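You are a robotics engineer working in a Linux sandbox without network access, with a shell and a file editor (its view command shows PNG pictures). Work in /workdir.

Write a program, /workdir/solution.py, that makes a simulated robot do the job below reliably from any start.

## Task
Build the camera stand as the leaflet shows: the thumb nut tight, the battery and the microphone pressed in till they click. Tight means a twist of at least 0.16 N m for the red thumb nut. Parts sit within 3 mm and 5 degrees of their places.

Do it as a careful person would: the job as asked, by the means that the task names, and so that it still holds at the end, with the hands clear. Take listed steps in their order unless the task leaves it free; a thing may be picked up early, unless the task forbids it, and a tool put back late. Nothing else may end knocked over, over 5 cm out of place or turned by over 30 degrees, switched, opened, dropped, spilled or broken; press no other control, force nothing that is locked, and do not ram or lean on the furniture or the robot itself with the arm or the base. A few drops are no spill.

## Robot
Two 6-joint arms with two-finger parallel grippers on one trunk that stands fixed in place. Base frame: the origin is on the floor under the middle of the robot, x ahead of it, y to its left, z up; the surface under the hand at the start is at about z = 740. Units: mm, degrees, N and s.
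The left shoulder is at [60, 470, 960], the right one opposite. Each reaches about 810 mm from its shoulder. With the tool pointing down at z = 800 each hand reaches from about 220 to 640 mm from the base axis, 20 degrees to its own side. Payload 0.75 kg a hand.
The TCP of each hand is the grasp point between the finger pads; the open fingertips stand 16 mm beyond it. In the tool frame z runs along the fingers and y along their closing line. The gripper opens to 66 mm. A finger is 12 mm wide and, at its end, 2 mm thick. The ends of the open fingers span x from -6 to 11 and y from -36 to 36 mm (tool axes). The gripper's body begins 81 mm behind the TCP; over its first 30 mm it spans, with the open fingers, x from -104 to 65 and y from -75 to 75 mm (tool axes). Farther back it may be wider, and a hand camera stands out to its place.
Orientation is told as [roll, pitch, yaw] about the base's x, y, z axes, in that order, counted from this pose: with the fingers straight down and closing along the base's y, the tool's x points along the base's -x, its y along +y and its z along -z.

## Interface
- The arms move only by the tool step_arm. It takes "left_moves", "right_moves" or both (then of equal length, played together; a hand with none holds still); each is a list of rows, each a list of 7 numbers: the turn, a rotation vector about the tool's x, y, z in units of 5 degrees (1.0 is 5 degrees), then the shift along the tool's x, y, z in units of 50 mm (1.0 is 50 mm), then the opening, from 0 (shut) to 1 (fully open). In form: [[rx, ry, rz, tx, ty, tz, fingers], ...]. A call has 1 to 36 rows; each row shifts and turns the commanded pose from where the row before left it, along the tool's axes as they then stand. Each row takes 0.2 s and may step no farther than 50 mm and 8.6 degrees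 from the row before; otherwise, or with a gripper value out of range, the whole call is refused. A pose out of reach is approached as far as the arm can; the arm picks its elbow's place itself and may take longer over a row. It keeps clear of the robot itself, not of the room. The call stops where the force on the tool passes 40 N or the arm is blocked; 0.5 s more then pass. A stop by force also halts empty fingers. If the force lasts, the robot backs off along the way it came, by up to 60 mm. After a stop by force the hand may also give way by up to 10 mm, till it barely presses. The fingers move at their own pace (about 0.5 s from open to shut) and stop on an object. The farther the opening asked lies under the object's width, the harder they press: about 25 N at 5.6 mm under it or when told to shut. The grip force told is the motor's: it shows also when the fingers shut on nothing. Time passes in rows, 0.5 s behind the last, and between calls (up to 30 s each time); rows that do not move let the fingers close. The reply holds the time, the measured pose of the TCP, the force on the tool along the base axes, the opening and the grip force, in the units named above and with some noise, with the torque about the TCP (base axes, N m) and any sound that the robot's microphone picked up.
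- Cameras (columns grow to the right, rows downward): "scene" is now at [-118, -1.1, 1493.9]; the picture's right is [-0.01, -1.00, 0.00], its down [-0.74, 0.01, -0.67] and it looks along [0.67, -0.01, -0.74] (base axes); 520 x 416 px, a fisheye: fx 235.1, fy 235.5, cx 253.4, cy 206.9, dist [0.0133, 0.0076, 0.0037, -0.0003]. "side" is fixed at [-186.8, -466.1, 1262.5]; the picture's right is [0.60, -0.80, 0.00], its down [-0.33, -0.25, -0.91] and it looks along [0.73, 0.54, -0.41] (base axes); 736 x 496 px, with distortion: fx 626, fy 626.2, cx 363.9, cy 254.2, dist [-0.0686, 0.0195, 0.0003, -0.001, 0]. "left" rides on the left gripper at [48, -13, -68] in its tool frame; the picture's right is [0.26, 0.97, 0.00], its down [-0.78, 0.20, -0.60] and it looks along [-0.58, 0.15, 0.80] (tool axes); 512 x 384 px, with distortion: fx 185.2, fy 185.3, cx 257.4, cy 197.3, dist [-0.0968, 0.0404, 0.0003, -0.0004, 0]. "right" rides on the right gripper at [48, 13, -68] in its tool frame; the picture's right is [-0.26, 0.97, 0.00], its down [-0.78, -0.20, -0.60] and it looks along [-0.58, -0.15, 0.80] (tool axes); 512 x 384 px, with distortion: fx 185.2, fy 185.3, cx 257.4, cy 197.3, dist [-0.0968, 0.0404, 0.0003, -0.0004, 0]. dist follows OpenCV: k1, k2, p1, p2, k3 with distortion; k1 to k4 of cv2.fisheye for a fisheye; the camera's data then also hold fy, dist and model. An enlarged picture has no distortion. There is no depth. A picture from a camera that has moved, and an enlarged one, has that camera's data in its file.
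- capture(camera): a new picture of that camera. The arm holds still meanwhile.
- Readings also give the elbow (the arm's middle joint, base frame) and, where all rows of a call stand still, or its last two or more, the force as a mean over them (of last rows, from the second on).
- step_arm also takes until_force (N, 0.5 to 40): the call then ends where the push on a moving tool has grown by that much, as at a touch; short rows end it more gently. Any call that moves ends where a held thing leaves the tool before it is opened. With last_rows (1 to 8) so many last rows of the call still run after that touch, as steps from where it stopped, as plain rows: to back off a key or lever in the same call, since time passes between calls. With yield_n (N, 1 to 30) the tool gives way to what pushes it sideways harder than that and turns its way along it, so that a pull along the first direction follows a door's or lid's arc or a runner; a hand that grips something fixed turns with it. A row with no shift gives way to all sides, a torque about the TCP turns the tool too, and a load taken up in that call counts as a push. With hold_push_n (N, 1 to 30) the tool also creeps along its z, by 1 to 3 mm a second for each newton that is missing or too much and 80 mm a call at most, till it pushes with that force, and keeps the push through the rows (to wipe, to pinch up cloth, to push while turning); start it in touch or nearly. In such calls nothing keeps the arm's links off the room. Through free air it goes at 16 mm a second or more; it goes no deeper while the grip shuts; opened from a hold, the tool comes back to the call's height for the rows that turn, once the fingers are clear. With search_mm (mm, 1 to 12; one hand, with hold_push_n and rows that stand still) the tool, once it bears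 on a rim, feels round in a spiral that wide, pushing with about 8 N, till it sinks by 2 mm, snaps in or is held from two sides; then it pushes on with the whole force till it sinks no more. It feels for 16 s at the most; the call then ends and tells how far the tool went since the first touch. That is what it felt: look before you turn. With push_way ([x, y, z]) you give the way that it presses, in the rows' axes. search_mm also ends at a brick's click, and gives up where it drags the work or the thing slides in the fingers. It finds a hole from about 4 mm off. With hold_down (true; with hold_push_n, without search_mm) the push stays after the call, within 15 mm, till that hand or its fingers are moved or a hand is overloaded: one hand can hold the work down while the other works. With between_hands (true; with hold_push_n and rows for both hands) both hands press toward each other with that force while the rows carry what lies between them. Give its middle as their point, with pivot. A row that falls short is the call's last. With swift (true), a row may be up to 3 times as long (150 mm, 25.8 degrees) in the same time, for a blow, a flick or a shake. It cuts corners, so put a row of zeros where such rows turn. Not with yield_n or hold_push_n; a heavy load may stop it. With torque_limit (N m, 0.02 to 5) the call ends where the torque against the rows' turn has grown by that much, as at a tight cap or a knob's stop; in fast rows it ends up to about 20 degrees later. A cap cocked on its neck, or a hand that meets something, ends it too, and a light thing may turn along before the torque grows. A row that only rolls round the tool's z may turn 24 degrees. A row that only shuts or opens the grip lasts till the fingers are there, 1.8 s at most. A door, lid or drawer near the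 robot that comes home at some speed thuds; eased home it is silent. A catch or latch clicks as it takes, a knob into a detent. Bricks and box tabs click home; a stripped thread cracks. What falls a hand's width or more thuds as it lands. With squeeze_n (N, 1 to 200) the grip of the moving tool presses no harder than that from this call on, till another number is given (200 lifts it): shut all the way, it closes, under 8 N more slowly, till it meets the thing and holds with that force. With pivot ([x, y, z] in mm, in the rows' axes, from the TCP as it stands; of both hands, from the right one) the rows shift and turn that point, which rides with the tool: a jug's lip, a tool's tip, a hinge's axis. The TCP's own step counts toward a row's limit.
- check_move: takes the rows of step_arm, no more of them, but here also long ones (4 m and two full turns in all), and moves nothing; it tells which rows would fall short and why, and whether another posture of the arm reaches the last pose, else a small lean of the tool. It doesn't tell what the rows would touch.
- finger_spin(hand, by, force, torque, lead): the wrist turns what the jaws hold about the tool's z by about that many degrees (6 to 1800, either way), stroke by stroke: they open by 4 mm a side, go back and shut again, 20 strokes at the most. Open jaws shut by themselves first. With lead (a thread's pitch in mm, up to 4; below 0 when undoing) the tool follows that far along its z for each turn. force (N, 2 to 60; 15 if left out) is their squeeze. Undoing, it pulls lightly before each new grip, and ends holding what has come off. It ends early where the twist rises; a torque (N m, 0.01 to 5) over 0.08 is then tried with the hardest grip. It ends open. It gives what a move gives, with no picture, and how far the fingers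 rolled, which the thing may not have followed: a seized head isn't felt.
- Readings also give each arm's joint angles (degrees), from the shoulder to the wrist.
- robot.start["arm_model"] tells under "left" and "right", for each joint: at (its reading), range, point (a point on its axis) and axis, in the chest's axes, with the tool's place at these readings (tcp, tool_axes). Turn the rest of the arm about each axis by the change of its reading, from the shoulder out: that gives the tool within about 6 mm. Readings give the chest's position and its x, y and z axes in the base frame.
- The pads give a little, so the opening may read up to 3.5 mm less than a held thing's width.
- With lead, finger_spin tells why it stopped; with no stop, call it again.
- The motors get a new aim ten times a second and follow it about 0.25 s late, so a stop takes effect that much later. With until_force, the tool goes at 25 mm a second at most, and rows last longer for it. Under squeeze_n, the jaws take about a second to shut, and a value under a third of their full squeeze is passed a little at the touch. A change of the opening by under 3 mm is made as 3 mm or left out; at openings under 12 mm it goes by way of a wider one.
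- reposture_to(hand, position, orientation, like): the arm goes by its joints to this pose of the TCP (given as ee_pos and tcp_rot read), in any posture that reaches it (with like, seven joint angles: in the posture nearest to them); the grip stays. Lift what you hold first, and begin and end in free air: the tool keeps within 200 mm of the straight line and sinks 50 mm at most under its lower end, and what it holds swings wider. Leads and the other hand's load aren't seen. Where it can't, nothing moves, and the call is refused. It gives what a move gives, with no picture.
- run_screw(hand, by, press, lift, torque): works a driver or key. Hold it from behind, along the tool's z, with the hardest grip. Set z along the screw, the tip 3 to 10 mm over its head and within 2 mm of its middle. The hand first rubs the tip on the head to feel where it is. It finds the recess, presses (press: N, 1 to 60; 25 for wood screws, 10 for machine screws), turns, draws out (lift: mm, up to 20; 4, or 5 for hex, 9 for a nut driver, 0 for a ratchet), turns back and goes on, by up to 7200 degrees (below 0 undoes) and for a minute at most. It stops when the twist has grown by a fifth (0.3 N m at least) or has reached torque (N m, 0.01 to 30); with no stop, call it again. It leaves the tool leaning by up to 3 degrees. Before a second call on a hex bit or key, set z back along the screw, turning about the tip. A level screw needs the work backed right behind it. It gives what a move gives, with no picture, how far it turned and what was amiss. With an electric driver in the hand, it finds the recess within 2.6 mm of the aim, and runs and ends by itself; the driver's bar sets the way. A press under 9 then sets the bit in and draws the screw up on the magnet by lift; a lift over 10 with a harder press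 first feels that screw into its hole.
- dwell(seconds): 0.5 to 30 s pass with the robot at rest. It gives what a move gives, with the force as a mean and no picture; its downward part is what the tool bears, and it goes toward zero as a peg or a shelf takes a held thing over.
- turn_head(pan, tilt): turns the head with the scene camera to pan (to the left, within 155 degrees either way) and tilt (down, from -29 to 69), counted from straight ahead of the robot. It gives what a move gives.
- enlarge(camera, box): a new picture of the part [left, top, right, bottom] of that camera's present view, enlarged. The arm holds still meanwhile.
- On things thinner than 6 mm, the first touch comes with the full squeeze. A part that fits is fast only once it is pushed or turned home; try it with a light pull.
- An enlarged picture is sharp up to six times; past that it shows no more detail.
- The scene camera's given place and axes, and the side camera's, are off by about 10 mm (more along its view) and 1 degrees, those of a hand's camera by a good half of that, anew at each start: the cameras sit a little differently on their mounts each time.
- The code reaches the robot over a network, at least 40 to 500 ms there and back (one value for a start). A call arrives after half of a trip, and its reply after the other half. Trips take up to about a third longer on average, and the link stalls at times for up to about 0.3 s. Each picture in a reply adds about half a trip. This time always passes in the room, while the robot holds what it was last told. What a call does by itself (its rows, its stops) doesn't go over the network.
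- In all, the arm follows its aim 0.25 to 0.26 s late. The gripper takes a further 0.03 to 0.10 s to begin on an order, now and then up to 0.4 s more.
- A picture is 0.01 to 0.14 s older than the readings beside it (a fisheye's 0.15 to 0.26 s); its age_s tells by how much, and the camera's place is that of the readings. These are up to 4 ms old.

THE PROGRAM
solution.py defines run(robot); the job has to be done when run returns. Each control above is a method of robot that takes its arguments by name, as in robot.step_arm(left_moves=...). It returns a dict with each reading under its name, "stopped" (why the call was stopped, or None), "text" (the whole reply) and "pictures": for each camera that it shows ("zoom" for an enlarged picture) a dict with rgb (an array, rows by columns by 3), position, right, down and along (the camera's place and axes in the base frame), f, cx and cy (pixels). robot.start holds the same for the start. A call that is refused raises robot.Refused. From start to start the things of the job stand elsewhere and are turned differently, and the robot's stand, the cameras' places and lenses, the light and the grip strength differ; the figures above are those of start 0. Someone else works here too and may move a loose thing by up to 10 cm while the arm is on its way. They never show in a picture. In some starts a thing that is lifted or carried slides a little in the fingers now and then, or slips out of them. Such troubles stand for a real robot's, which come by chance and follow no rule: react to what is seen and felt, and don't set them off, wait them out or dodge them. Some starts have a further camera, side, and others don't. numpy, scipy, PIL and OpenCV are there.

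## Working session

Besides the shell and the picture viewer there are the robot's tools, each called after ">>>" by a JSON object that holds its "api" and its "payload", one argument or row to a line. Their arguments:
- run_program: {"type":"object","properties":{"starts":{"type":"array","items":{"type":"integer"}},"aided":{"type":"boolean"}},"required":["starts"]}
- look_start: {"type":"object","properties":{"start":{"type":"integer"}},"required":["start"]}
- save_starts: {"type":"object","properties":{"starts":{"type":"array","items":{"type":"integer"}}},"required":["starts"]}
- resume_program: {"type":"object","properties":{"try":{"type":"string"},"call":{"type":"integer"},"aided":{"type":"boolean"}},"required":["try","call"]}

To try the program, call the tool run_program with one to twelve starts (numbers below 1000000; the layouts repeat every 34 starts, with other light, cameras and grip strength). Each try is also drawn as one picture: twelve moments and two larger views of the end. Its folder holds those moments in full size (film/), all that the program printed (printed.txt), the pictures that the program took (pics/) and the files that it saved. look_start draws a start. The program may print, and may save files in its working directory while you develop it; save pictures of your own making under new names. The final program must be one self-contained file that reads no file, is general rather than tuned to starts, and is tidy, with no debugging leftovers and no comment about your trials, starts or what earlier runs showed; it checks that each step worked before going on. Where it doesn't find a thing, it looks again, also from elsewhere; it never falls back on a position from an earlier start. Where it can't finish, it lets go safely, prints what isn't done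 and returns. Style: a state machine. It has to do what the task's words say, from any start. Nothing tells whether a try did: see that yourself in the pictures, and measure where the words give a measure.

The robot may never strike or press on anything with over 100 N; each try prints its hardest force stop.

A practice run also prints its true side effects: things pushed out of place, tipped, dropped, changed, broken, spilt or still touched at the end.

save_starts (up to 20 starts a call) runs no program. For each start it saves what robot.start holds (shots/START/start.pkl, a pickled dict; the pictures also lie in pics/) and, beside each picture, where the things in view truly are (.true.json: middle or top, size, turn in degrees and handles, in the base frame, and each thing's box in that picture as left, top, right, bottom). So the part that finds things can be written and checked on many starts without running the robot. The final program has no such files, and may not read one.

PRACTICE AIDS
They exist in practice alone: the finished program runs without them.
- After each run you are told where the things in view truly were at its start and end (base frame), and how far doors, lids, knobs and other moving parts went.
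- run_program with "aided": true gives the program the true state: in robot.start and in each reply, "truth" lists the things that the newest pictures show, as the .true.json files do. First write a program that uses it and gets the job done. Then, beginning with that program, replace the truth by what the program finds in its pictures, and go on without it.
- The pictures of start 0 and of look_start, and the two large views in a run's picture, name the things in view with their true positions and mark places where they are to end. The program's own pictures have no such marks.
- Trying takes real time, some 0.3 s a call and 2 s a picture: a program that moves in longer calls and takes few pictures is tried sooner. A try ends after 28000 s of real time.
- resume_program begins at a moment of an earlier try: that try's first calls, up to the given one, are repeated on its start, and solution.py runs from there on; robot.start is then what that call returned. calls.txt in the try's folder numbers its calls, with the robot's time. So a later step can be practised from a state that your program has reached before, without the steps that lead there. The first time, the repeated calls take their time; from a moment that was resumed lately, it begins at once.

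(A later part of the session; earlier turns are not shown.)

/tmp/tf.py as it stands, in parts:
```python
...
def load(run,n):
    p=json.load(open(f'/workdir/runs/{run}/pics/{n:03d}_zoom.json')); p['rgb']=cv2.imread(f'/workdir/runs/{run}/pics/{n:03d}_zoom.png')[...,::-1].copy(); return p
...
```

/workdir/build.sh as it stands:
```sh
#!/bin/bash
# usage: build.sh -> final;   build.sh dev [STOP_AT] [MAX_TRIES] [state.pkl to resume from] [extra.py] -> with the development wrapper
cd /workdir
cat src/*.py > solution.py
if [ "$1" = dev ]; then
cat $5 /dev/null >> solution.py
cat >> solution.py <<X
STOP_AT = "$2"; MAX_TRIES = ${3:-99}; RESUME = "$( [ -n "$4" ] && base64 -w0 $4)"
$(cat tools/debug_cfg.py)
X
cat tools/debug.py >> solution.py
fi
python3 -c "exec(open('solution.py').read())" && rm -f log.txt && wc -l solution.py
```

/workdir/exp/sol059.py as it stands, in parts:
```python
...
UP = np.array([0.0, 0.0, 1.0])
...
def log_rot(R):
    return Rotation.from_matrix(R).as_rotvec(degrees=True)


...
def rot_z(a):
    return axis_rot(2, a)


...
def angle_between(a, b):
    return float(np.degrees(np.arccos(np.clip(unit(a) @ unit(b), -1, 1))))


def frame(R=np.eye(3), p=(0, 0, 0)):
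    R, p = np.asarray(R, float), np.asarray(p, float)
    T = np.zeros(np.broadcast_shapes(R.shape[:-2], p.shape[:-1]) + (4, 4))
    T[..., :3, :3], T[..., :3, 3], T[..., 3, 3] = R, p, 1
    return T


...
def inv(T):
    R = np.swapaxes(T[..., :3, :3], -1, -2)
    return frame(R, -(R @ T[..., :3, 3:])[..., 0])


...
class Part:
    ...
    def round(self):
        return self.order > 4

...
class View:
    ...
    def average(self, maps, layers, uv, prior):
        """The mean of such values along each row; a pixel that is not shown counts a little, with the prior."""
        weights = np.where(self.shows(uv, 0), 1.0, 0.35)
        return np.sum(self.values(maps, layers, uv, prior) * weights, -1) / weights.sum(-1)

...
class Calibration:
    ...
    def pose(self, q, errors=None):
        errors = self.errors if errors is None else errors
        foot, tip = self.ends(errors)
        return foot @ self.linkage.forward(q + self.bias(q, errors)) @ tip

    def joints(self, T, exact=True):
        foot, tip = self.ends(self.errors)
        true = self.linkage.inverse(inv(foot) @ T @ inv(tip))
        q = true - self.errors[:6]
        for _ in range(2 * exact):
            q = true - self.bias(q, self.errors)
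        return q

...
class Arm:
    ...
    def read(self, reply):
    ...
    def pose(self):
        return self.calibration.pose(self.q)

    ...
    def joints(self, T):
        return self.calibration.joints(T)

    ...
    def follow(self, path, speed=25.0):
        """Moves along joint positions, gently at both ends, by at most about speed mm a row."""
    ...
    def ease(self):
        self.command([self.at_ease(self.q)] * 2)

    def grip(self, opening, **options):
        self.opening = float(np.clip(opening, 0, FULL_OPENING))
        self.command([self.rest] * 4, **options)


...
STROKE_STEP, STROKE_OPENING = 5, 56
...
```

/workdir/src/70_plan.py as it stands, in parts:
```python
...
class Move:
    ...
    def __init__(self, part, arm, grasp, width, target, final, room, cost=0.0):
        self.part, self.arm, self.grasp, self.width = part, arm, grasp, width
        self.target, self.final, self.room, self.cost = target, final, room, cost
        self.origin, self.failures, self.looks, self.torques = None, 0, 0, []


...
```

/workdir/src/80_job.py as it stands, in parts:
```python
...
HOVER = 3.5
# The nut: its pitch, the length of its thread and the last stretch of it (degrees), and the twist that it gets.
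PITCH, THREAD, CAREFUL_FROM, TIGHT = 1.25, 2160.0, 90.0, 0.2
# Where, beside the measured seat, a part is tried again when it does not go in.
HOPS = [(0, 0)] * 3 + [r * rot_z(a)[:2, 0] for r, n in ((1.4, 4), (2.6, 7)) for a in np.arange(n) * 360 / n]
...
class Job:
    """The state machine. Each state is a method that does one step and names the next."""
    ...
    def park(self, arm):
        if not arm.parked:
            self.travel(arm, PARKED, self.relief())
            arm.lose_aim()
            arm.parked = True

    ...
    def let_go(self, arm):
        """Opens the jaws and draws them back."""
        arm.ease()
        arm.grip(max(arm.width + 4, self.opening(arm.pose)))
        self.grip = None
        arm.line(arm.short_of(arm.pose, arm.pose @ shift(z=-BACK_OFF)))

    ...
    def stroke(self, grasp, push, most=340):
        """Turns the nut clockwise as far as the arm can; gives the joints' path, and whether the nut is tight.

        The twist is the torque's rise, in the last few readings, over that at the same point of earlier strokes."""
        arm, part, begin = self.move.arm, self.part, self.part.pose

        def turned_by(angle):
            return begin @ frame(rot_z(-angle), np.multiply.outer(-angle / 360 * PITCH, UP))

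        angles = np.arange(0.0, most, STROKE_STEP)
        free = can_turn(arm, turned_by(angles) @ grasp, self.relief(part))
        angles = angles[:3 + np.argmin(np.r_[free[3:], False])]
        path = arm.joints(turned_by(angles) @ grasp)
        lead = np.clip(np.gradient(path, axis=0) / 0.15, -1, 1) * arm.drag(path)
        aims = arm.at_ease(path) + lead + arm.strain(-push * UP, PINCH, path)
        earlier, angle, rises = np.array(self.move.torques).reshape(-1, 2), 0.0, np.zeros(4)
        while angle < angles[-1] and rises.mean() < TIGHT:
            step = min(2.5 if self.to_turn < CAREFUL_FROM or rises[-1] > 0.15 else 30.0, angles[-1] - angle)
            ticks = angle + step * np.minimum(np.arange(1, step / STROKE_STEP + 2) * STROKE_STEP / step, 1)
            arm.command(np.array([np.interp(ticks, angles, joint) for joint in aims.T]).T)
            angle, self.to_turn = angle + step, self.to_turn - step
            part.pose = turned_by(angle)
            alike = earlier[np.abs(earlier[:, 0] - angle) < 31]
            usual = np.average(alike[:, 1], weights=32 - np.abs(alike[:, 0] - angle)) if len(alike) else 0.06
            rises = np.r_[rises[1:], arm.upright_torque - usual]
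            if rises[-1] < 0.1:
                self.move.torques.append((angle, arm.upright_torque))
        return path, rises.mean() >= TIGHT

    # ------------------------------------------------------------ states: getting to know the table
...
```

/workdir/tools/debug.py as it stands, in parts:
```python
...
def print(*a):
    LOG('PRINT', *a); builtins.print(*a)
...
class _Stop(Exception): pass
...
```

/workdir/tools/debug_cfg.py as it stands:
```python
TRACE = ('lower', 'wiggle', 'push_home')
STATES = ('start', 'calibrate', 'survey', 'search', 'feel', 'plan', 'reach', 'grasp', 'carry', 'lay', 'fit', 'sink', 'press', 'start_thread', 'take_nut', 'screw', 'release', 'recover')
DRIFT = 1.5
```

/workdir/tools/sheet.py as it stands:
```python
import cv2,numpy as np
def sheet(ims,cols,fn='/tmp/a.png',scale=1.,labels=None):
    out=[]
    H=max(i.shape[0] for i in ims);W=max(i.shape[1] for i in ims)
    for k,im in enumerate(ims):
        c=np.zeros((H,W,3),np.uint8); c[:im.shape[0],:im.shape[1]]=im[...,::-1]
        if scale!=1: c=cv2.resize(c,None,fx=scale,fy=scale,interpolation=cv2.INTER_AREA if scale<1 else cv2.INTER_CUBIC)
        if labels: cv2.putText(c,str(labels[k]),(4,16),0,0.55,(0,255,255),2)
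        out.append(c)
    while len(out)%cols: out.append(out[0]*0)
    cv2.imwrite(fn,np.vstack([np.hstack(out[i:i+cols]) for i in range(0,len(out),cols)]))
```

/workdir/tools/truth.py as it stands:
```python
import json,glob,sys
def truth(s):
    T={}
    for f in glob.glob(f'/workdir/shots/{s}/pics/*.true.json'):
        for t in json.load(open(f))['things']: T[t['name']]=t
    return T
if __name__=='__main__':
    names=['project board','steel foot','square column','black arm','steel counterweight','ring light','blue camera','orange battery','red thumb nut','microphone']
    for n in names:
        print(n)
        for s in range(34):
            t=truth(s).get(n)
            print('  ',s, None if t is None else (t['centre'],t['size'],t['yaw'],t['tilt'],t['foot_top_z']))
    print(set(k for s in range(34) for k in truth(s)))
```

```bash
cd /workdir && cat > /tmp/knee.py <<'X'
import pickle,glob,numpy as np,sys
sys.path.insert(0,'tools')
exec(open('tools/dev.py').read())
panels=[]
for f in sorted(glob.glob('runs/05[458]*/raw.pkl')+glob.glob('runs/06*/raw.pkl')):
    R=pickle.load(open(f,'rb'))
    if not R: continue
    n=np.array([r['n'] for r in R]); tt=np.array([r['to_turn'] for r in R])
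    def up(r):
        w=UP+r['told'][:3,2]*r['told'][2,2]; return r['M']@w/w[2]
    M=np.array([up(r) for r in R])
    ang=np.array([(-np.degrees(np.arctan2(*( inv(r['begin'])@r['pose']@inv(r['grasp']))[1::-1,0]))+5)%360-5 for r in R])
    last=n==n.max()
    early=(~last)&(n>1)&(tt>tt[-1]+40)
    a=ang[last]; m=M[last]
    base=[]
    for x in a:
        k=early&(np.abs(ang-x)<31); base.append(np.average(M[k],weights=32-np.abs(ang[k]-x)) if k.any() else .06)
    rise=m-np.array(base)
    print(f.split('/')[1][:14],'n',last.sum(),'base %.2f'%base[-1],'rise',' '.join('%3.0f'%(100*x) for x in rise[-20:]))
X
python3 /tmp/knee.py
```

```text
054_start1025 n 27 base 0.07 rise   4   5   3   2   2   5   3   2   4  -2   4   9   7  13  12  15  15  18  23  26
054_start1036 n 4 base 0.02 rise  16  23  22  26
054_start1039 n 24 base 0.04 rise  -0   5   3   2   4   5   4  -4  14  11  14  17  13  21  19  15  17  20  19  34
054_start1042 n 24 base 0.03 rise  -1   1  -1  -1  -2   2   5  -0   3   1   2   1  -1   7  11  11  16  18  22  27
054_start1044 n 7 base 0.08 rise   8   7   7  18  24  19  23
054_start1047 n 31 base 0.05 rise   2   1   2  -0   0   5  -2   1   2   2   2  12   8  13  13  18  19  19  20  25
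054_start1053 n 34 base 0.10 rise  -2   5   1  -4  -1  -2  -3  -2  -1   3   4  -9   3  12  17  17  16  19  24  23
054_start1059 n 27 base 0.06 rise  -1  -1   1  -0  -1  -0   1  -3   3  -0   4   4   7   9  16  16  16  18  24  23
055_start1025 n 20 base 0.05 rise   2   3   4   1   3   1   3   4  -0   4  -1   1   3   2   4   7  15  17  25  24
055_start1975 n 37 base 0.05 rise   1   0   5   4   4   0   0   2  -0   3   6   4   5   7  12  15  17  21  24  19
055_start1977 n 27 base 0.06 rise   3   1   1  -5  -2   2   1  -1   1  -0   6   4   2  10  12  14  13  21  21  27
055_start1978 n 18 base 0.06 rise   5   6  -5   1   6   1   7   4   9  17   6  12  14  13  22  22  19  20
055_start1979 n 33 base 0.05 rise   1  -8  11   2   9   2   1  -2   2   1   4   4   8  10  14  15  21  24  20  32
055_start1983 n 26 base 0.04 rise  -1   0  -2   2   4   0  -0   1   0   5   1   4   2   8   8  21  16  20  22  25
055_start1991 n 21 base 0.04 rise   8   3   3   1   0   1   5   5   7 -11   0  -2   4   4  12  11  19  19  19  24
055_start1992 n 23 base 0.05 rise   1  -2   5  -1   5   4   2  -3  -2  -0   3   4   2   9  10  14  11  20  26  26
055_start1996 n 28 base -0.00 rise  -6  -0   0   3  -4   0   8   5   2  -0   6   7   9  12   8  14  20  21  23  25
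055_start2005 n 28 base 0.07 rise   3   1  -1   6   1   4  -1   5   4   4   9  -1   8   7   7  15  22  19  20  24
058_start3061 n 26 base 0.03 rise   4   2   2   0   6   2   1   3  -1   1   2   3   8   7  10  13  19  19  23  21
058_start3062 n 29 base 0.09 rise  -1   1  -1   6   4   5  10   3   7   7   7   6  15  17  19  15  20  23  18  30
058_start3070 n 28 base 0.04 rise   3  -1  -0  -0  -3   6   1   2   0   2   1   3   7  10  11  11  21  23  19  24
058_start3073 n 6 base 0.03 rise  13  15  19  22  23  25
058_start3076 n 34 base 0.09 rise   4   0  -0   2  -1   1   7   4   5   1   7   5  12   5  11  18  21  14  23  24
058_start3077 n 4 base 0.05 rise  22  17  31  29
058_start3080 n 26 base 0.04 rise   1   1  -2   3   2   3   5  -3   2  -0   2   9   9  13  14  11  19  19  26  25
058_start3082 n 21 base 0.04 rise   3  -2   1   0   1   2  -0  -1   3  -1   3   5   6  10  12  14  14  21  22  29
058_start3089 n 4 base 0.05 rise  16  26  23  27
058_start3091 n 39 base 0.05 rise   1  -4   2   2  -1   0   2  -2  -3  -1   5   7  12  10  14  17  16  23  23  27
060_start4012 n 21 base 0.03 rise   8   8   6   3   8  -2   4   6   4   4   1   4  -1  11  17  14  17  17  25  23
061_start4012 n 19 base 0.06 rise   9   4   6   4   4  -9   2   4   9   5   5  10  14  13   4  20  23  23  23
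```

```bash
cd /workdir && cat > exp/overtight.py <<'X'


# experiment: go on turning past the usual end and log the twist
_screw0 = Job.screw
def _screw(self):
    global TIGHT
    nxt = _screw0(self)
    if getattr(nxt, "__name__", "") in ("release", "g") and nxt == self.release:
        arm, part, move = self.move.arm, self.part, self.move
        print("usual end at to_turn", self.to_turn)
        arm.ease(); arm.grip(STROKE_OPENING)
        begin = frame(move.target[:3, :3], part.pose[:3, 3])
        back = np.linspace(0, 1, 20)
        turned = -log_rot(move.target[:3, :3].T @ part.pose[:3, :3])[2] % 360
        arm.follow(arm.joints(np.array([begin @ frame(rot_z(-turned * (1 - b))) @ move.grasp for b in back])), speed=40)
        part.pose = begin
        arm.move(begin @ move.grasp, slack=2.5)
        arm.grip(0)
        TIGHT = 9.0
        self.stroke(move.grasp, push=5.0, most=46)
        self.let_go(arm)
        self.park(arm)
        raise _Stop()
    return nxt
Job.screw = _screw
X
for r in 060_start4012 058_start3062 058_start3070 058_start3076; do ls runs/$r/s | grep screw | tail -1; done; ./build.sh dev counterweight 99 runs/060_start4012/s/0594_screw_thum.pkl exp/overtight.py
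```

```text
0594_screw_thum.pkl
0420_screw_thum.pkl
0410_screw_thum.pkl
0398_screw_thum.pkl
2810 solution.py
```

>>> {"api": "resume_program", "payload": {
  "try": "060_start4012",
  "call": 594
}}

```text
start 4012: the program ran to its end; ended at 1316 s after 84 calls; force stops 0; side effects: none; picture: runs/062_start4012/film.png
truly, at the start (base frame, mm): square column middle [598.0, 372.0, 836.0], turned -90.0 degrees; black arm middle [521.0, 245.0, 767.0], turned 0.0 degrees; steel counterweight middle [411.0, -259.0, 761.0], turned -30.0 degrees; ring light middle [562.0, -237.0, 758.0], turned -85.0 degrees; blue camera middle [339.0, 10.0, 761.0], turned 144.0 degrees; orange battery middle [427.0, 361.0, 762.0], turned -17.0 degrees; red thumb nut middle [703.0, -187.0, 747.0], turned 23.0 degrees; microphone middle [612.0, -90.0, 761.0], turned 179.0 degrees; steel foot middle [518.0, 13.0, 771.0], turned -90.0 degrees; project board middle [523.0, 10.0, 759.0], turned -90.0 degrees
truly, at the end (base frame, mm): square column middle [513.0, 51.0, 846.0], turned 1.0 degrees; black arm middle [514.0, 0.0, 916.0], turned -89.0 degrees; steel counterweight middle [411.0, -259.0, 761.0], turned -30.0 degrees; ring light middle [562.0, -237.0, 758.0], turned -86.0 degrees; blue camera middle [339.0, 10.0, 761.0], turned 144.0 degrees; orange battery middle [512.0, 114.0, 772.0], turned 91.0 degrees; red thumb nut middle [513.0, 50.0, 929.0], turned 67.0 degrees; microphone middle [465.0, -312.0, 761.0], turned 180.0 degrees
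usual end at to_turn -12.5
seated ['foot', 'batt', 'colu', 'arm'] tries [0, 0, 0, 0, 0, 0, 0, 0, 0] real 730
```

```bash
cd /workdir && grep "stroke" runs/062_start4012/log.txt | cut -c1-260; python3 - <<'X'
import pickle,numpy as np,sys
exec(open('tools/dev.py').read())
R=pickle.load(open('runs/062_start4012/raw.pkl','rb')); n=max(r['n'] for r in R)
for r in R:
    if r['n']>=n-1:
        w=UP+r['told'][:3,2]*r['told'][2,2]
        a=(-np.degrees(np.arctan2(*( inv(r['begin'])@r['pose']@inv(r['grasp']))[1::-1,0]))+5)%360-5
        print(r['n'],'%.1f a%.1f up %.2f'%(r['to_turn'],a,r['M']@w/w[2]),r['M'],r['F'],(r['rest']-r['q']).round(2),r['w'])
X
```

```text
1205.7  612     stroke 270>155 xyz [-2.1  1.9 -0.1] [0.1 2.5 0.7] w 29.0 Mz 13 0 9 14 at 
1235.7  642     stroke 155>40 xyz [-2.1  0.9 -2.1] [ 0.5  2.4 -1.2] w 28.3 Mz 13 3 10 11 11 7 0 14 11 3 12 11 14 at 
1270.8  683     stroke 40>-12 xyz [-1.6  0.8  2.9] [-0.5  3.1  3.5] w 29.0 Mz 13 1 12 17 14 16 7 12 9 14 11 9 0 20 16 19 9 23 24 26 32 at [41.4 43.8 46.5 49.  51.3]
1298.9  721     stroke -12>-58 xyz [-1.5  2.  -2. ] [ 0.   3.5 -0.7] w 28.7 Mz 22 21 40 45 32 41 32 49 47 41 20 36 36 40 45 44 26 28 at [33.  35.6 38.1 42.  43.7]
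3 40.0 a2.2 up 0.09 [ 0.17 -0.1   0.13] [ 6.  -7.9  7.3] [-0.15 -0.92  0.72  0.61 -0.62 -0.34] 29.0
3 37.5 a4.7 up -0.00 [ 0.04 -0.02  0.01] [ 1.2 -1.5  5.3] [-0.14 -0.89  0.7   0.56 -0.58 -0.31] 29.0
3 35.0 a7.0 up 0.10 [0.05 0.02 0.12] [ 6.1 -8.6  6.5] [-0.19 -0.7   0.33  0.71 -0.44 -0.76] 29.0
3 32.5 a9.6 up 0.13 [0.13 0.14 0.17] [ 6.  -8.   8.3] [-0.18 -0.62  0.17  0.75 -0.22 -0.74] 29.0
3 30.0 a12.1 up 0.07 [0.22 0.15 0.14] [ 5.1 -7.6  8.3] [-0.22 -0.51 -0.06  0.88 -0.03 -0.91] 29.0
3 27.5 a14.4 up 0.10 [0.19 0.07 0.16] [ 6.8 -7.1  7.8] [-0.2  -0.61  0.18  0.72 -0.22 -0.91] 29.0
3 25.0 a16.9 up 0.06 [ 0.03 -0.1   0.07] [ 4.9 -5.2  6.2] [-0.12 -0.62  0.28  0.45 -0.26 -0.7 ] 29.0
3 22.5 a19.5 up 0.07 [0.19 0.07 0.12] [ 5.8 -7.9  8.1] [-0.09 -0.75  0.56  0.22 -0.41 -0.4 ] 29.0
3 20.0 a21.5 up 0.10 [-0.03 -0.05  0.09] [ 3.8 -3.9  4.8] [-0.19 -0.78  0.63  0.44 -0.65 -1.01] 29.0
3 17.5 a24.6 up 0.08 [0.23 0.14 0.14] [ 5.5 -6.8  7.2] [-0.09 -0.61  0.33  0.13 -0.19 -0.39] 29.0
3 15.0 a26.8 up 0.10 [0.04 0.   0.11] [ 4.6 -5.1  7.2] [-0.19 -0.59  0.36  0.33 -0.34 -0.77] 29.0
3 12.5 a29.3 up 0.08 [ 0.02 -0.05  0.09] [ 4.9 -5.1  6.8] [-0.19 -0.67  0.54  0.18 -0.5  -0.63] 29.0
3 10.0 a31.8 up 0.02 [-0.13 -0.14  0.  ] [ 1.1 -2.3  4.1] [-0.21 -0.65  0.5   0.26 -0.41 -0.81] 29.0
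3 7.5 a34.4 up 0.17 [0.12 0.04 0.2 ] [ 2.6 -3.5  5.9] [-0.24 -0.54  0.23  0.44 -0.07 -0.92] 29.0
3 5.0 a36.6 up 0.13 [0.15 0.1  0.16] [ 6.6 -6.7  7.2] [-0.24 -0.68  0.55  0.4  -0.36 -1.12] 29.0
3 2.5 a39.0 up 0.16 [0.1  0.   0.19] [ 5.3 -5.6  7.6] [-0.21 -0.64  0.43  0.3  -0.22 -1.2 ] 29.0
3 0.0 a41.4 up 0.11 [-0.19 -0.22  0.09] [ 3.6 -3.8  4.1] [-0.22 -0.64  0.44  0.38 -0.2  -1.45] 29.0
3 -2.5 a43.8 up 0.21 [0.13 0.12 0.23] [ 5.8 -6.   6.3] [-0.31 -0.58  0.28  0.67 -0.05 -1.75] 29.0
3 -5.0 a46.5 up 0.26 [0.01 0.15 0.24] [ 7.4 -7.7  5.7] [-0.28 -0.6   0.37  0.54 -0.12 -1.54] 29.0
3 -7.5 a49.0 up 0.19 [0.3  0.03 0.26] [ 6.6 -6.8  5.9] [-0.21 -0.56  0.28  0.29  0.05 -1.38] 29.0
3 -10.0 a51.3 up 0.29 [0.23 0.12 0.32] [ 6.7 -7.5  7.4] [-0.26 -0.56  0.23  0.55  0.13 -1.78] 29.0
4 -12.5 a1.6 up 0.19 [ 0.1  -0.02  0.22] [ 4.7 -5.6  3.8] [-0.01 -1.25  0.28  0.48 -0.42 -0.95] 28.7
4 -15.0 a3.9 up 0.21 [ 0.03 -0.1   0.21] [ 3.4 -3.   3. ] [ 0.02 -1.03 -0.1   0.36 -0.21 -1.28] 29.0
4 -17.5 a5.9 up 0.32 [0.26 0.11 0.4 ] [  8.  -10.7   5.6] [-0.05 -1.11  0.06  0.42 -0.45 -1.72] 29.0
4 -20.0 a8.7 up 0.36 [0.32 0.07 0.45] [ 7.4 -9.4  5.1] [-0.09 -1.05 -0.1   0.58 -0.2  -1.61] 29.0
4 -22.5 a10.9 up 0.30 [0.08 0.02 0.32] [ 4.8 -7.2  2.3] [-0.05 -1.08  0.13  0.23 -0.44 -1.66] 29.0
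4 -25.0 a13.4 up 0.36 [0.19 0.07 0.41] [  7.7 -10.2   4.4] [-0.05 -1.31  0.6   0.07 -0.77 -1.37] 29.0
4 -27.5 a16.0 up 0.30 [0.08 0.06 0.32] [ 3.7 -5.7  3.3] [-0.05 -1.19  0.33  0.17 -0.45 -1.5 ] 29.0
4 -30.0 a18.1 up 0.45 [0.15 0.19 0.49] [ 7.1 -7.7  5.5] [-0.11 -1.31  0.52  0.32 -0.61 -1.98] 29.0
4 -32.5 a20.5 up 0.43 [0.16 0.23 0.47] [ 6.6 -8.7  5. ] [-0.09 -1.3   0.45  0.37 -0.47 -2.2 ] 29.0
4 -35.0 a23.5 up 0.35 [0.24 0.12 0.41] [ 7.7 -8.6  5.1] [-0.1  -1.25  0.32  0.41 -0.28 -1.68] 28.7
4 -37.5 a26.8 up 0.14 [0.22 0.02 0.2 ] [  6.9 -10.1   3.9] [-0.12 -1.31  0.47  0.24 -0.54 -0.53] 28.3
4 -40.0 a28.8 up 0.27 [0.33 0.06 0.36] [ 7.5 -9.1  3.6] [-0.15 -1.21  0.19  0.41 -0.19 -1.35] 28.7
4 -42.5 a30.8 up 0.34 [0.1  0.09 0.36] [ 7.6 -9.   2.5] [-0.09 -1.35  0.54  0.12 -0.5  -1.71] 28.7
4 -45.0 a33.0 up 0.35 [0.21 0.1  0.4 ] [ 6.1 -9.7  3.5] [-0.15 -1.42  0.71  0.18 -0.66 -2.07] 28.7
4 -47.5 a35.6 up 0.38 [0.27 0.06 0.45] [ 7.8 -7.7  3.1] [-0.19 -1.27  0.41  0.36 -0.42 -2.22] 28.7
4 -50.0 a38.1 up 0.38 [0.28 0.08 0.44] [ 8.5 -9.8  2.9] [-0.16 -1.41  0.71  0.12 -0.69 -2.04] 28.3
4 -52.5 a42.0 up 0.20 [0.23 0.01 0.26] [ 6.2 -8.6  3.9] [-0.14 -1.22  0.33  0.04 -0.35 -0.49] 28.3
4 -55.0 a43.7 up 0.23 [ 0.18 -0.04  0.28] [ 6.5 -7.9  2.3] [-0.32 -1.   -0.19  0.8   0.05 -1.97] 28.7
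```

```bash
cd /workdir
./build.sh dev counterweight 99 runs/058_start3062/s/0420_screw_thum.pkl exp/overtight.py
```

```text
2810 solution.py
```

>>> {"api": "resume_program", "payload": {
  "try": "058_start3062",
  "call": 420
}}

```text
start 3062: the program ran to its end; ended at 1005 s after 86 calls; force stops 0; side effects: none; picture: runs/063_start3062/film.png
truly, at the start (base frame, mm): square column middle [548.0, 372.0, 836.0], turned -90.0 degrees; black arm middle [471.0, 245.0, 767.0], turned 0.0 degrees; steel counterweight middle [462.0, -397.0, 757.0], turned 53.0 degrees; ring light middle [643.0, -328.0, 756.0], turned -8.0 degrees; blue camera middle [294.0, -56.0, 761.0], turned -104.0 degrees; orange battery middle [355.0, 366.0, 762.0], turned -134.0 degrees; red thumb nut middle [471.0, -188.0, 756.0], turned -112.0 degrees; microphone middle [627.0, -73.0, 756.0], turned 51.0 degrees; steel foot middle [468.0, 13.0, 771.0], turned -90.0 degrees; project board middle [473.0, 10.0, 759.0], turned -90.0 degrees
truly, at the end (base frame, mm): square column middle [468.0, 54.0, 846.0], turned -90.0 degrees; black arm middle [468.0, 2.0, 916.0], turned -90.0 degrees; steel counterweight middle [462.0, -398.0, 757.0], turned 53.0 degrees; ring light middle [643.0, -328.0, 756.0], turned -8.0 degrees; blue camera middle [294.0, -56.0, 761.0], turned -104.0 degrees; orange battery middle [468.0, 117.0, 772.0], turned -90.0 degrees; red thumb nut middle [468.0, 52.0, 929.0], turned -173.0 degrees; microphone middle [444.0, -271.0, 761.0], turned 0.0 degrees
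usual end at to_turn -12.5
seated ['foot', 'batt', 'colu', 'arm'] tries [0, 0, 0, 0, 0, 0, 0, 0, 0] real 731
```

```bash
cd /workdir && ./build.sh dev counterweight 99 runs/058_start3070/s/0410_screw_thum.pkl exp/overtight.py
```

```text
2810 solution.py
```

>>> {"api": "resume_program", "payload": {
  "try": "058_start3070",
  "call": 410
}}

```text
start 3070: the program ran to its end; ended at 993 s after 65 calls; force stops 0; side effects: none; picture: runs/064_start3070/film.png
truly, at the start (base frame, mm): square column middle [548.0, 422.0, 836.0], turned -90.0 degrees; black arm middle [471.0, 295.0, 767.0], turned 0.0 degrees; steel counterweight middle [291.0, -281.0, 752.0], turned 129.0 degrees; ring light middle [535.0, -165.0, 758.0], turned -90.0 degrees; blue camera middle [359.0, -259.0, 770.0], turned -85.0 degrees; orange battery middle [356.0, 158.0, 762.0], turned 113.0 degrees; red thumb nut middle [366.0, 71.0, 756.0], turned -162.0 degrees; microphone middle [346.0, -193.0, 761.0], turned 118.0 degrees; steel foot middle [468.0, 63.0, 771.0], turned -90.0 degrees; project board middle [473.0, 60.0, 759.0], turned -90.0 degrees
truly, at the end (base frame, mm): square column middle [468.0, 104.0, 846.0], turned 90.0 degrees; black arm middle [468.0, 52.0, 916.0], turned -91.0 degrees; steel counterweight middle [291.0, -281.0, 752.0], turned 129.0 degrees; ring light middle [535.0, -165.0, 758.0], turned -90.0 degrees; blue camera middle [359.0, -259.0, 770.0], turned -85.0 degrees; orange battery middle [469.0, 167.0, 772.0], turned -90.0 degrees; red thumb nut middle [468.0, 102.0, 929.0], turned 124.0 degrees; microphone middle [349.0, -192.0, 761.0], turned 28.0 degrees
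usual end at to_turn -2.5
seated ['foot', 'batt', 'colu', 'arm'] tries [0, 0, 0, 0, 0, 0, 0, 0, 0] real 786
```

```bash
cd /workdir && ./build.sh dev counterweight 99 runs/058_start3076/s/0398_screw_thum.pkl exp/overtight.py
```

```text
2810 solution.py
```

>>> {"api": "resume_program", "payload": {
  "try": "058_start3076",
  "call": 398
}}

```text
start 3076: the program ran to its end; ended at 915 s after 87 calls; force stops 0; side effects: none; picture: runs/065_start3076/film.png
truly, at the start (base frame, mm): square column middle [598.0, 422.0, 836.0], turned -90.0 degrees; black arm middle [521.0, 295.0, 767.0], turned 0.0 degrees; steel counterweight middle [474.0, -202.0, 761.0], turned -54.0 degrees; ring light middle [624.0, -192.0, 758.0], turned -114.0 degrees; blue camera middle [356.0, 28.0, 761.0], turned -179.0 degrees; orange battery middle [369.0, 137.0, 761.0], turned -136.0 degrees; red thumb nut middle [375.0, -120.0, 756.0], turned 158.0 degrees; microphone middle [385.0, -275.0, 761.0], turned -74.0 degrees; steel foot middle [518.0, 63.0, 771.0], turned -90.0 degrees; project board middle [523.0, 60.0, 759.0], turned -90.0 degrees
truly, at the end (base frame, mm): square column middle [519.0, 104.0, 846.0], turned -90.0 degrees; black arm middle [519.0, 52.0, 916.0], turned -90.0 degrees; steel counterweight middle [474.0, -202.0, 761.0], turned -54.0 degrees; ring light middle [624.0, -192.0, 758.0], turned -114.0 degrees; blue camera middle [356.0, 28.0, 761.0], turned -179.0 degrees; orange battery middle [518.0, 167.0, 772.0], turned 90.0 degrees; red thumb nut middle [519.0, 103.0, 929.0], turned -143.0 degrees; microphone middle [388.0, -274.0, 761.0], turned 15.0 degrees
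usual end at to_turn -5.0
seated ['foot', 'batt', 'colu', 'arm'] tries [0, 0, 0, 0, 0, 0, 0, 0, 0] real 815
```

```bash
cd /workdir && cat > /tmp/over.py <<'X'
import pickle,numpy as np,sys,glob
exec(open('tools/dev.py').read())
for f in sorted(sum((glob.glob('runs/%s*/raw.pkl'%a) for a in sys.argv[1:]),[])):
    R=pickle.load(open(f,'rb')); n=max(r['n'] for r in R); print(f, 'tilt %.0f'%angle_between(R[-1]['pose'][:3,2],-UP))
    for k in (n-2,n-1,n):
        rows=[r for r in R if r['n']==k]
        up=[r['M']@(w:=UP+r['told'][:3,2]*r['told'][2,2])/w[2] for r in rows]
        if rows: print('  ',k,'%.0f'%rows[-1]['to_turn'],' '.join('%.0f'%(100*u) for u in up[-26:]), '| w', min(r['w'] for r in rows))
X
python3 /tmp/over.py 063 064 065 024; grep -h "stroke" runs/024*/log.txt | tail -4 | cut -c1-330
```

```text
runs/063_start3062/raw.pkl tilt 29
   2 145 8 -1 1 10 16 | w 28.5
   3 -10 5 3 5 4 4 6 7 5 5 -0 7 9 6 8 12 20 22 27 27 23 27 30 31 29 32 40 | w 28.9
   4 -55 19 24 29 35 40 44 45 40 21 21 35 40 48 47 36 34 39 43 | w 28.3
runs/064_start3070/raw.pkl tilt 10
   1 0 1 3 8 4 5 7 3 7 7 6 3 5 3 5 6 3 9 11 13 14 18 22 19 29 29 26 | w 28.7
   2 -45 13 28 32 36 37 34 31 27 33 39 49 39 32 33 34 36 39 31 | w 28.4
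runs/065_start3076/raw.pkl tilt 29
   2 130 8 1 7 17 13 | w 28.5
   3 -2 -1 -0 2 2 3 3 2 2 10 8 2 4 1 5 5 9 13 17 26 18 26 21 28 28 32 39 | w 28.6
   4 -48 13 34 36 33 30 27 36 41 38 31 15 27 38 40 48 25 22 31 | w 28.3
```

```bash
cd /workdir && grep -h "heard\|    !" runs/06[2-5]*/log.txt | cut -c1-200; python3 - <<'X'
def sub(p,old,new):
    s=open(p).read(); assert s.count(old)==1,old; open(p,'w').write(s.replace(old,new))
p='src/80_job.py'
sub(p,'''# The nut: its pitch, the length of its thread and the last stretch of it (degrees), and the twist that it gets.
PITCH, THREAD, CAREFUL_FROM, TIGHT = 1.25, 2160.0, 90.0, 0.2
''','''# The nut: its pitch, the length of its thread and the last stretch of it (degrees).
PITCH, THREAD, CAREFUL_FROM = 1.25, 2160.0, 90.0
# It is tight once the twist (N m) has been this high in so many steps.
TIGHT, TIGHT_STEPS = 0.2, 3
''')
sub(p,"while angle < angles[-1] and rises.mean() < TIGHT:","while angle < angles[-1] and self.move.tight_steps < TIGHT_STEPS:")
sub(p,'''            if rises[-1] < 0.1:
                self.move.torques.append((angle, arm.upright_torque))
        return path, rises.mean() >= TIGHT
''','''            self.move.tight_steps += int(rises.mean() >= TIGHT)
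            if rises[-1] < 0.1:
                self.move.torques.append((angle, arm.upright_torque))
        return path, self.move.tight_steps >= TIGHT_STEPS
''')
sub('src/70_plan.py',"self.origin, self.failures, self.looks, self.torques = None, 0, 0, []","self.origin, self.failures, self.looks, self.torques, self.tight_steps = None, 0, 0, [], 0")
X
./build.sh dev
```

```text
2788 solution.py
```

>>> {"api": "run_program", "payload": {
  "starts": [4046,4051,4054,4060,4065,4070,4075,4078]
}}

```text
start 4046: the program ran to its end; ended at 1753 s after 843 calls; force stops 0; side effects: none; picture: runs/066_start4046/film.png
truly, at the start (base frame, mm): square column middle [598.0, 372.0, 836.0], turned -90.0 degrees; black arm middle [521.0, 245.0, 767.0], turned 0.0 degrees; steel counterweight middle [411.0, -259.0, 761.0], turned -30.0 degrees; ring light middle [562.0, -237.0, 758.0], turned -85.0 degrees; blue camera middle [339.0, 10.0, 761.0], turned 144.0 degrees; orange battery middle [427.0, 361.0, 762.0], turned -17.0 degrees; red thumb nut middle [703.0, -187.0, 747.0], turned 23.0 degrees; microphone middle [612.0, -90.0, 761.0], turned 179.0 degrees; steel foot middle [518.0, 13.0, 771.0], turned -90.0 degrees; project board middle [523.0, 10.0, 759.0], turned -90.0 degrees
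truly, at the end (base frame, mm): square column middle [518.0, 54.0, 846.0], turned 0.0 degrees; black arm middle [520.0, 3.0, 916.0], turned -89.0 degrees; steel counterweight middle [519.0, 115.0, 921.0], turned -89.0 degrees; ring light middle [521.0, -56.0, 913.0], turned -155.0 degrees; blue camera middle [521.0, -57.0, 912.0], turned -89.0 degrees; orange battery middle [518.0, 117.0, 772.0], turned 90.0 degrees; red thumb nut middle [519.0, 53.0, 929.0], turned 59.0 degrees; microphone middle [521.0, -58.0, 950.0], turned -95.0 degrees
seated ['foot', 'batt', 'colu', 'arm', 'thum', 'coun', 'ring', 'came', 'micr'] tries [0, 2, 1, 1, 2, 2, 1, 1, 1] real 1968

start 4051: the program ran to its end; ended at 1441 s after 712 calls; force stops 0; side effects: none; picture: runs/066_start4051/film.png
truly, at the start (base frame, mm): square column middle [548.0, 522.0, 836.0], turned -90.0 degrees; black arm middle [471.0, 395.0, 767.0], turned 0.0 degrees; steel counterweight middle [554.0, -248.0, 757.0], turned -76.0 degrees; ring light middle [639.0, -138.0, 756.0], turned 86.0 degrees; blue camera middle [601.0, 187.0, 770.0], turned -170.0 degrees; orange battery middle [288.0, 340.0, 753.0], turned -72.0 degrees; red thumb nut middle [296.0, -48.0, 747.0], turned -169.0 degrees; microphone middle [385.0, -49.0, 770.0], turned 108.0 degrees; steel foot middle [468.0, 163.0, 771.0], turned -90.0 degrees; project board middle [473.0, 160.0, 759.0], turned -90.0 degrees
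truly, at the end (base frame, mm): square column middle [469.0, 204.0, 846.0], turned -90.0 degrees; black arm middle [470.0, 152.0, 916.0], turned -89.0 degrees; steel counterweight middle [468.0, 264.0, 921.0], turned -180.0 degrees; ring light middle [470.0, 93.0, 913.0], turned 106.0 degrees; blue camera middle [470.0, 92.0, 913.0], turned 91.0 degrees; orange battery middle [469.0, 267.0, 772.0], turned -90.0 degrees; red thumb nut middle [469.0, 203.0, 929.0], turned 30.0 degrees; microphone middle [470.0, 91.0, 950.0], turned 118.0 degrees
seated ['foot', 'batt', 'colu', 'arm', 'thum', 'coun', 'ring', 'came', 'micr'] tries [0, 2, 1, 1, 2, 2, 1, 1, 1] real 1635

start 4054: the program ran to its end; ended at 1667 s after 790 calls; force stops 0; side effects: none; picture: runs/066_start4054/film.png
truly, at the start (base frame, mm): square column middle [548.0, 472.0, 836.0], turned -90.0 degrees; black arm middle [471.0, 345.0, 767.0], turned 0.0 degrees; steel counterweight middle [313.0, -136.0, 758.0], turned -45.0 degrees; ring light middle [535.0, -115.0, 758.0], turned -90.0 degrees; blue camera middle [348.0, 105.0, 770.0], turned -134.0 degrees; orange battery middle [360.0, 481.0, 762.0], turned 69.0 degrees; red thumb nut middle [504.0, -362.0, 747.0], turned -24.0 degrees; microphone middle [368.0, -250.0, 761.0], turned -108.0 degrees; steel foot middle [468.0, 113.0, 771.0], turned -90.0 degrees; project board middle [473.0, 110.0, 759.0], turned -90.0 degrees
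truly, at the end (base frame, mm): square column middle [469.0, 153.0, 846.0], turned -90.0 degrees; black arm middle [470.0, 102.0, 916.0], turned -89.0 degrees; steel counterweight middle [468.0, 214.0, 921.0], turned -10.0 degrees; ring light middle [471.0, 43.0, 913.0], turned -102.0 degrees; blue camera middle [470.0, 43.0, 912.0], turned 90.0 degrees; orange battery middle [469.0, 216.0, 772.0], turned 90.0 degrees; red thumb nut middle [469.0, 152.0, 929.0], turned 92.0 degrees; microphone middle [470.0, 42.0, 950.0], turned -100.0 degrees
seated ['foot', 'batt', 'colu', 'arm', 'thum', 'coun', 'ring', 'came', 'micr'] tries [0, 1, 1, 1, 5, 1, 1, 1, 1] real 1842

start 4060: the program ran to its end; ended at 1726 s after 780 calls; force stops 0; side effects: none; picture: runs/066_start4060/film.png
truly, at the start (base frame, mm): square column middle [598.0, 372.0, 836.0], turned -90.0 degrees; black arm middle [521.0, 245.0, 767.0], turned 0.0 degrees; steel counterweight middle [450.0, -321.0, 761.0], turned -131.0 degrees; ring light middle [612.0, -212.0, 758.0], turned -113.0 degrees; blue camera middle [351.0, -129.0, 761.0], turned -31.0 degrees; orange battery middle [399.0, 365.0, 762.0], turned -62.0 degrees; red thumb nut middle [476.0, -384.0, 756.0], turned 95.0 degrees; microphone middle [678.0, -410.0, 752.0], turned -107.0 degrees; steel foot middle [518.0, 13.0, 771.0], turned -90.0 degrees; project board middle [523.0, 10.0, 759.0], turned -90.0 degrees
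truly, at the end (base frame, mm): square column middle [518.0, 54.0, 846.0], turned -90.0 degrees; black arm middle [519.0, 2.0, 916.0], turned -90.0 degrees; steel counterweight middle [518.0, 114.0, 921.0], turned 113.0 degrees; ring light middle [519.0, -57.0, 913.0], turned -156.0 degrees; blue camera middle [519.0, -58.0, 912.0], turned 91.0 degrees; orange battery middle [518.0, 117.0, 772.0], turned 90.0 degrees; red thumb nut middle [518.0, 53.0, 929.0], turned 39.0 degrees; microphone middle [519.0, -59.0, 950.0], turned 133.0 degrees
Setback: the left arm was stopped: stopped in row 7 (left hand): the held thing left the tool; the commanded pose is now the measured one.
Setback: the right arm was stopped: stopped in row 8 (right hand): the held thing left the tool; the commanded pose is now the measured one.
seated ['foot', 'batt', 'colu', 'arm', 'thum', 'coun', 'ring', 'came', 'micr'] tries [0, 1, 1, 2, 2, 2, 1, 2, 1] real 1859

start 4065: the program ran to its end; ended at 1687 s after 771 calls; force stops 0; side effects: none; picture: runs/066_start4065/film.png
truly, at the start (base frame, mm): square column middle [548.0, 322.0, 836.0], turned -90.0 degrees; black arm middle [471.0, 195.0, 767.0], turned 0.0 degrees; steel counterweight middle [289.0, -317.0, 752.0], turned 180.0 degrees; ring light middle [535.0, -265.0, 758.0], turned -90.0 degrees; blue camera middle [589.0, -89.0, 770.0], turned 121.0 degrees; orange battery middle [664.0, 317.0, 753.0], turned -9.0 degrees; red thumb nut middle [288.0, -125.0, 747.0], turned -69.0 degrees; microphone middle [299.0, -249.0, 752.0], turned -1.0 degrees; steel foot middle [468.0, -37.0, 771.0], turned -90.0 degrees; project board middle [473.0, -40.0, 759.0], turned -90.0 degrees
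truly, at the end (base frame, mm): square column middle [469.0, 4.0, 846.0], turned -90.0 degrees; black arm middle [470.0, -48.0, 916.0], turned -89.0 degrees; steel counterweight middle [468.0, 64.0, 921.0], turned 126.0 degrees; ring light middle [471.0, -106.0, 913.0], turned 143.0 degrees; blue camera middle [472.0, -107.0, 913.0], turned 91.0 degrees; orange battery middle [468.0, 67.0, 772.0], turned -90.0 degrees; red thumb nut middle [470.0, 3.0, 929.0], turned -19.0 degrees; microphone middle [472.0, -109.0, 950.0], turned -75.0 degrees
seated ['foot', 'batt', 'colu', 'arm', 'thum', 'coun', 'ring', 'came', 'micr'] tries [0, 3, 1, 1, 2, 1, 1, 1, 1] real 1875

start 4070: the program ran to its end; ended at 1903 s after 841 calls; force stops 0; side effects: none; picture: runs/066_start4070/film.png
truly, at the start (base frame, mm): square column middle [548.0, 322.0, 836.0], turned -90.0 degrees; black arm middle [418.0, 286.0, 767.0], turned -90.0 degrees; steel counterweight middle [338.0, -226.0, 761.0], turned 83.0 degrees; ring light middle [542.0, -296.0, 758.0], turned 101.0 degrees; blue camera middle [272.0, -87.0, 761.0], turned -60.0 degrees; orange battery middle [315.0, 50.0, 760.0], turned 138.0 degrees; red thumb nut middle [428.0, -335.0, 756.0], turned 162.0 degrees; microphone middle [492.0, -468.0, 752.0], turned 12.0 degrees; steel foot middle [468.0, -37.0, 771.0], turned -90.0 degrees; project board middle [473.0, -40.0, 759.0], turned -90.0 degrees
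truly, at the end (base frame, mm): square column middle [469.0, 4.0, 846.0], turned -90.0 degrees; black arm middle [471.0, -48.0, 916.0], turned -89.0 degrees; steel counterweight middle [469.0, 65.0, 921.0], turned 40.0 degrees; ring light middle [472.0, -106.0, 913.0], turned -38.0 degrees; blue camera middle [472.0, -107.0, 913.0], turned 91.0 degrees; orange battery middle [468.0, 67.0, 772.0], turned 90.0 degrees; red thumb nut middle [470.0, 3.0, 929.0], turned -63.0 degrees; microphone middle [473.0, -108.0, 950.0], turned -80.0 degrees
Setback: the left arm was stopped: stopped in row 36 (left hand): the held thing left the tool; the commanded pose is now the measured one.
Setback: the counterweight is not where it was.
Setback: the right arm was stopped: stopped in row 11 (right hand): the held thing left the tool; the commanded pose is now the measured one.
Setback: the right arm was stopped: stopped in row 13 (right hand): the held thing left the tool; the commanded pose is now the measured one.
seated ['foot', 'batt', 'colu', 'arm', 'thum', 'coun', 'ring', 'came', 'micr'] tries [0, 2, 1, 1, 2, 3, 1, 3, 1] real 2048

start 4075: the program ran to its end; ended at 1799 s after 832 calls; force stops 0; side effects: none; picture: runs/066_start4075/film.png
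truly, at the start (base frame, mm): square column middle [548.0, 422.0, 836.0], turned -90.0 degrees; black arm middle [471.0, 295.0, 767.0], turned 0.0 degrees; steel counterweight middle [397.0, -343.0, 759.0], turned 8.0 degrees; ring light middle [562.0, -148.0, 758.0], turned -5.0 degrees; blue camera middle [535.0, -372.0, 761.0], turned -66.0 degrees; orange battery middle [617.0, 426.0, 762.0], turned 64.0 degrees; red thumb nut middle [308.0, -119.0, 747.0], turned -6.0 degrees; microphone middle [292.0, -305.0, 752.0], turned 119.0 degrees; steel foot middle [468.0, 63.0, 771.0], turned -90.0 degrees; project board middle [473.0, 60.0, 759.0], turned -90.0 degrees
truly, at the end (base frame, mm): square column middle [469.0, 104.0, 846.0], turned 90.0 degrees; black arm middle [470.0, 52.0, 916.0], turned -90.0 degrees; steel counterweight middle [470.0, 164.0, 921.0], turned 115.0 degrees; ring light middle [469.0, -7.0, 913.0], turned -57.0 degrees; blue camera middle [470.0, -8.0, 912.0], turned 90.0 degrees; orange battery middle [469.0, 167.0, 772.0], turned 90.0 degrees; red thumb nut middle [469.0, 102.0, 929.0], turned 103.0 degrees; microphone middle [470.0, -9.0, 950.0], turned -103.0 degrees
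Setback: the left arm was stopped: stopped in row 9 (left hand): the held thing left the tool; the commanded pose is now the measured one.
seated ['foot', 'batt', 'colu', 'arm', 'thum', 'coun', 'ring', 'came', 'micr'] tries [0, 2, 1, 2, 3, 2, 1, 1, 1] real 1966

start 4078: the program ran to its end; ended at 1507 s after 768 calls; force stops 0; side effects: none; picture: runs/066_start4078/film.png
truly, at the start (base frame, mm): square column middle [548.0, 422.0, 836.0], turned -90.0 degrees; black arm middle [471.0, 295.0, 767.0], turned 0.0 degrees; steel counterweight middle [626.0, -336.0, 759.0], turned 174.0 degrees; ring light middle [535.0, -165.0, 758.0], turned -90.0 degrees; blue camera middle [365.0, -307.0, 770.0], turned -14.0 degrees; orange battery middle [294.0, 412.0, 753.0], turned -178.0 degrees; red thumb nut middle [292.0, -167.0, 747.0], turned 63.0 degrees; microphone middle [418.0, -193.0, 761.0], turned 59.0 degrees; steel foot middle [468.0, 63.0, 771.0], turned -90.0 degrees; project board middle [473.0, 60.0, 759.0], turned -90.0 degrees; leaflet middle [743.0, 20.0, 873.0], turned -91.0 degrees
truly, at the end (base frame, mm): square column middle [469.0, 104.0, 846.0], turned 0.0 degrees; black arm middle [470.0, 52.0, 916.0], turned -89.0 degrees; steel counterweight middle [469.0, 164.0, 921.0], turned -112.0 degrees; ring light middle [470.0, -8.0, 913.0], turned -102.0 degrees; blue camera middle [471.0, -8.0, 912.0], turned 90.0 degrees; orange battery middle [469.0, 167.0, 772.0], turned 90.0 degrees; red thumb nut middle [469.0, 102.0, 929.0], turned 145.0 degrees; microphone middle [471.0, -9.0, 950.0], turned -99.0 degrees
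seated ['foot', 'batt', 'colu', 'arm', 'thum', 'coun', 'ring', 'came', 'micr'] tries [0, 2, 1, 1, 2, 2, 1, 1, 1] real 1773
```

```bash
cd /workdir && sed -i "s#glob.glob('runs/05\[458\]\*/raw.pkl')+glob.glob('runs/06\*/raw.pkl')#glob.glob('runs/%s*/raw.pkl'%sys.argv[1])#" /tmp/knee.py && python3 /tmp/knee.py 066; grep -h "END" runs/066*/log.txt | cut -c13-60; grep -h "heard" runs/066*/log.txt | sed 's/.*heard/heard/' | sort | uniq -c
```

```text
066_start4046 n 19 base 0.05 rise -15  -0   1   1   1   0   0  -1  -8   9  12  22  14  22  19  22  27  23  24
066_start4051 n 29 base 0.06 rise  -1  -2   5   3   1   1   2   1   4   8   7   9  13  15  20  16  25  27  29  28
066_start4054 n 34 base 0.05 rise   0  -0   2   2   1   3  -0  -1   3   5   3  10  14  12  17  21  24  28  31  34
066_start4060 n 32 base 0.06 rise  -5   0  -5  -1   1  -3  -2  11   2   5   5   8  13  17  18  18  21  28  28  24
066_start4065 n 19 base 0.04 rise  -2   6   4   5   3   2  -9   7  -7  10  10  -1  14  13  22  22  27  22  23
066_start4070 n 20 base -0.00 rise   6  -1   4   9   3   3   9   3   9   9   7   8  14  12  20  19  22  27  35  37
066_start4075 n 6 base 0.04 rise  16  19  23  23  27  29
066_start4078 n 8 base 0.04 rise  14  16  17  21  17  26  27  28
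END {'foot': '[0. 0. 0.] t0.0 y0', 'battery': '[
END {'foot': '[ 0.5 -1.3  0. ] t0.0 y0', 'batter
END {'foot': '[ 0.1 -1.5  0. ] t0.0 y-0', 'batte
END {'foot': '[0. 0. 0.] t0.0 y0', 'battery': '[
END {'foot': '[0. 0. 0.] t0.0 y0', 'battery': '[
END {'foot': '[0. 0. 0.] t0.0 y0', 'battery': '[
END {'foot': '[0. 0. 0.] t0.0 y0', 'battery': '[
END {'foot': '[0. 0. 0.] t0.0 y0', 'battery': '[
     16 heard: snap']
```

```bash
cd /workdir && ./build.sh && cp solution.py exp/sol067.py && md5sum solution.py; diff exp/sol059.py solution.py; grep -n -i "open(\|pickle\|debug\|truth\|start [0-9]\|runs/" solution.py; awk 'length>120' solution.py | wc -l; python3 -m pyflakes solution.py 2>&1 | head
```

```text
2580 solution.py
ed8b521268af324bd4f01c71307d33bb  solution.py
1624c1624
<         self.origin, self.failures, self.looks, self.torques = None, 0, 0, []
---
>         self.origin, self.failures, self.looks, self.torques, self.tight_steps = None, 0, 0, [], 0
1901,1902c1901,1904
< # The nut: its pitch, the length of its thread and the last stretch of it (degrees), and the twist that it gets.
< PITCH, THREAD, CAREFUL_FROM, TIGHT = 1.25, 2160.0, 90.0, 0.2
---
> # The nut: its pitch, the length of its thread and the last stretch of it (degrees).
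> PITCH, THREAD, CAREFUL_FROM = 1.25, 2160.0, 90.0
> # It is tight once the twist (N m) has been this high in so many steps.
> TIGHT, TIGHT_STEPS = 0.2, 3
2207c2209
<         while angle < angles[-1] and rises.mean() < TIGHT:
---
>         while angle < angles[-1] and self.move.tight_steps < TIGHT_STEPS:
2215a2218
>             self.move.tight_steps += int(rises.mean() >= TIGHT)
2218c2221
<         return path, rises.mean() >= TIGHT
---
>         return path, self.move.tight_steps >= TIGHT_STEPS
2478c2481
<         """Gives the nut its first stroke under a light push, and lets it stand on the thread."""
---
>         """Lets the nut stand on the thread, after a first stroke under a light push if the joints allow one."""
2481,2482c2484,2486
<         self.to_turn = THREAD
<         self.stroke(inv(self.grip), push=2.0, most=95)
---
>         part.threaded, self.to_turn = True, THREAD
>         if discomfort(arm.joints(part.pose @ frame(rot_z(-2 * STROKE_STEP)) @ inv(self.grip))) < np.inf:
>             self.stroke(inv(self.grip), push=2.0, most=95)
0
python3.13: No module named pyflakes
```

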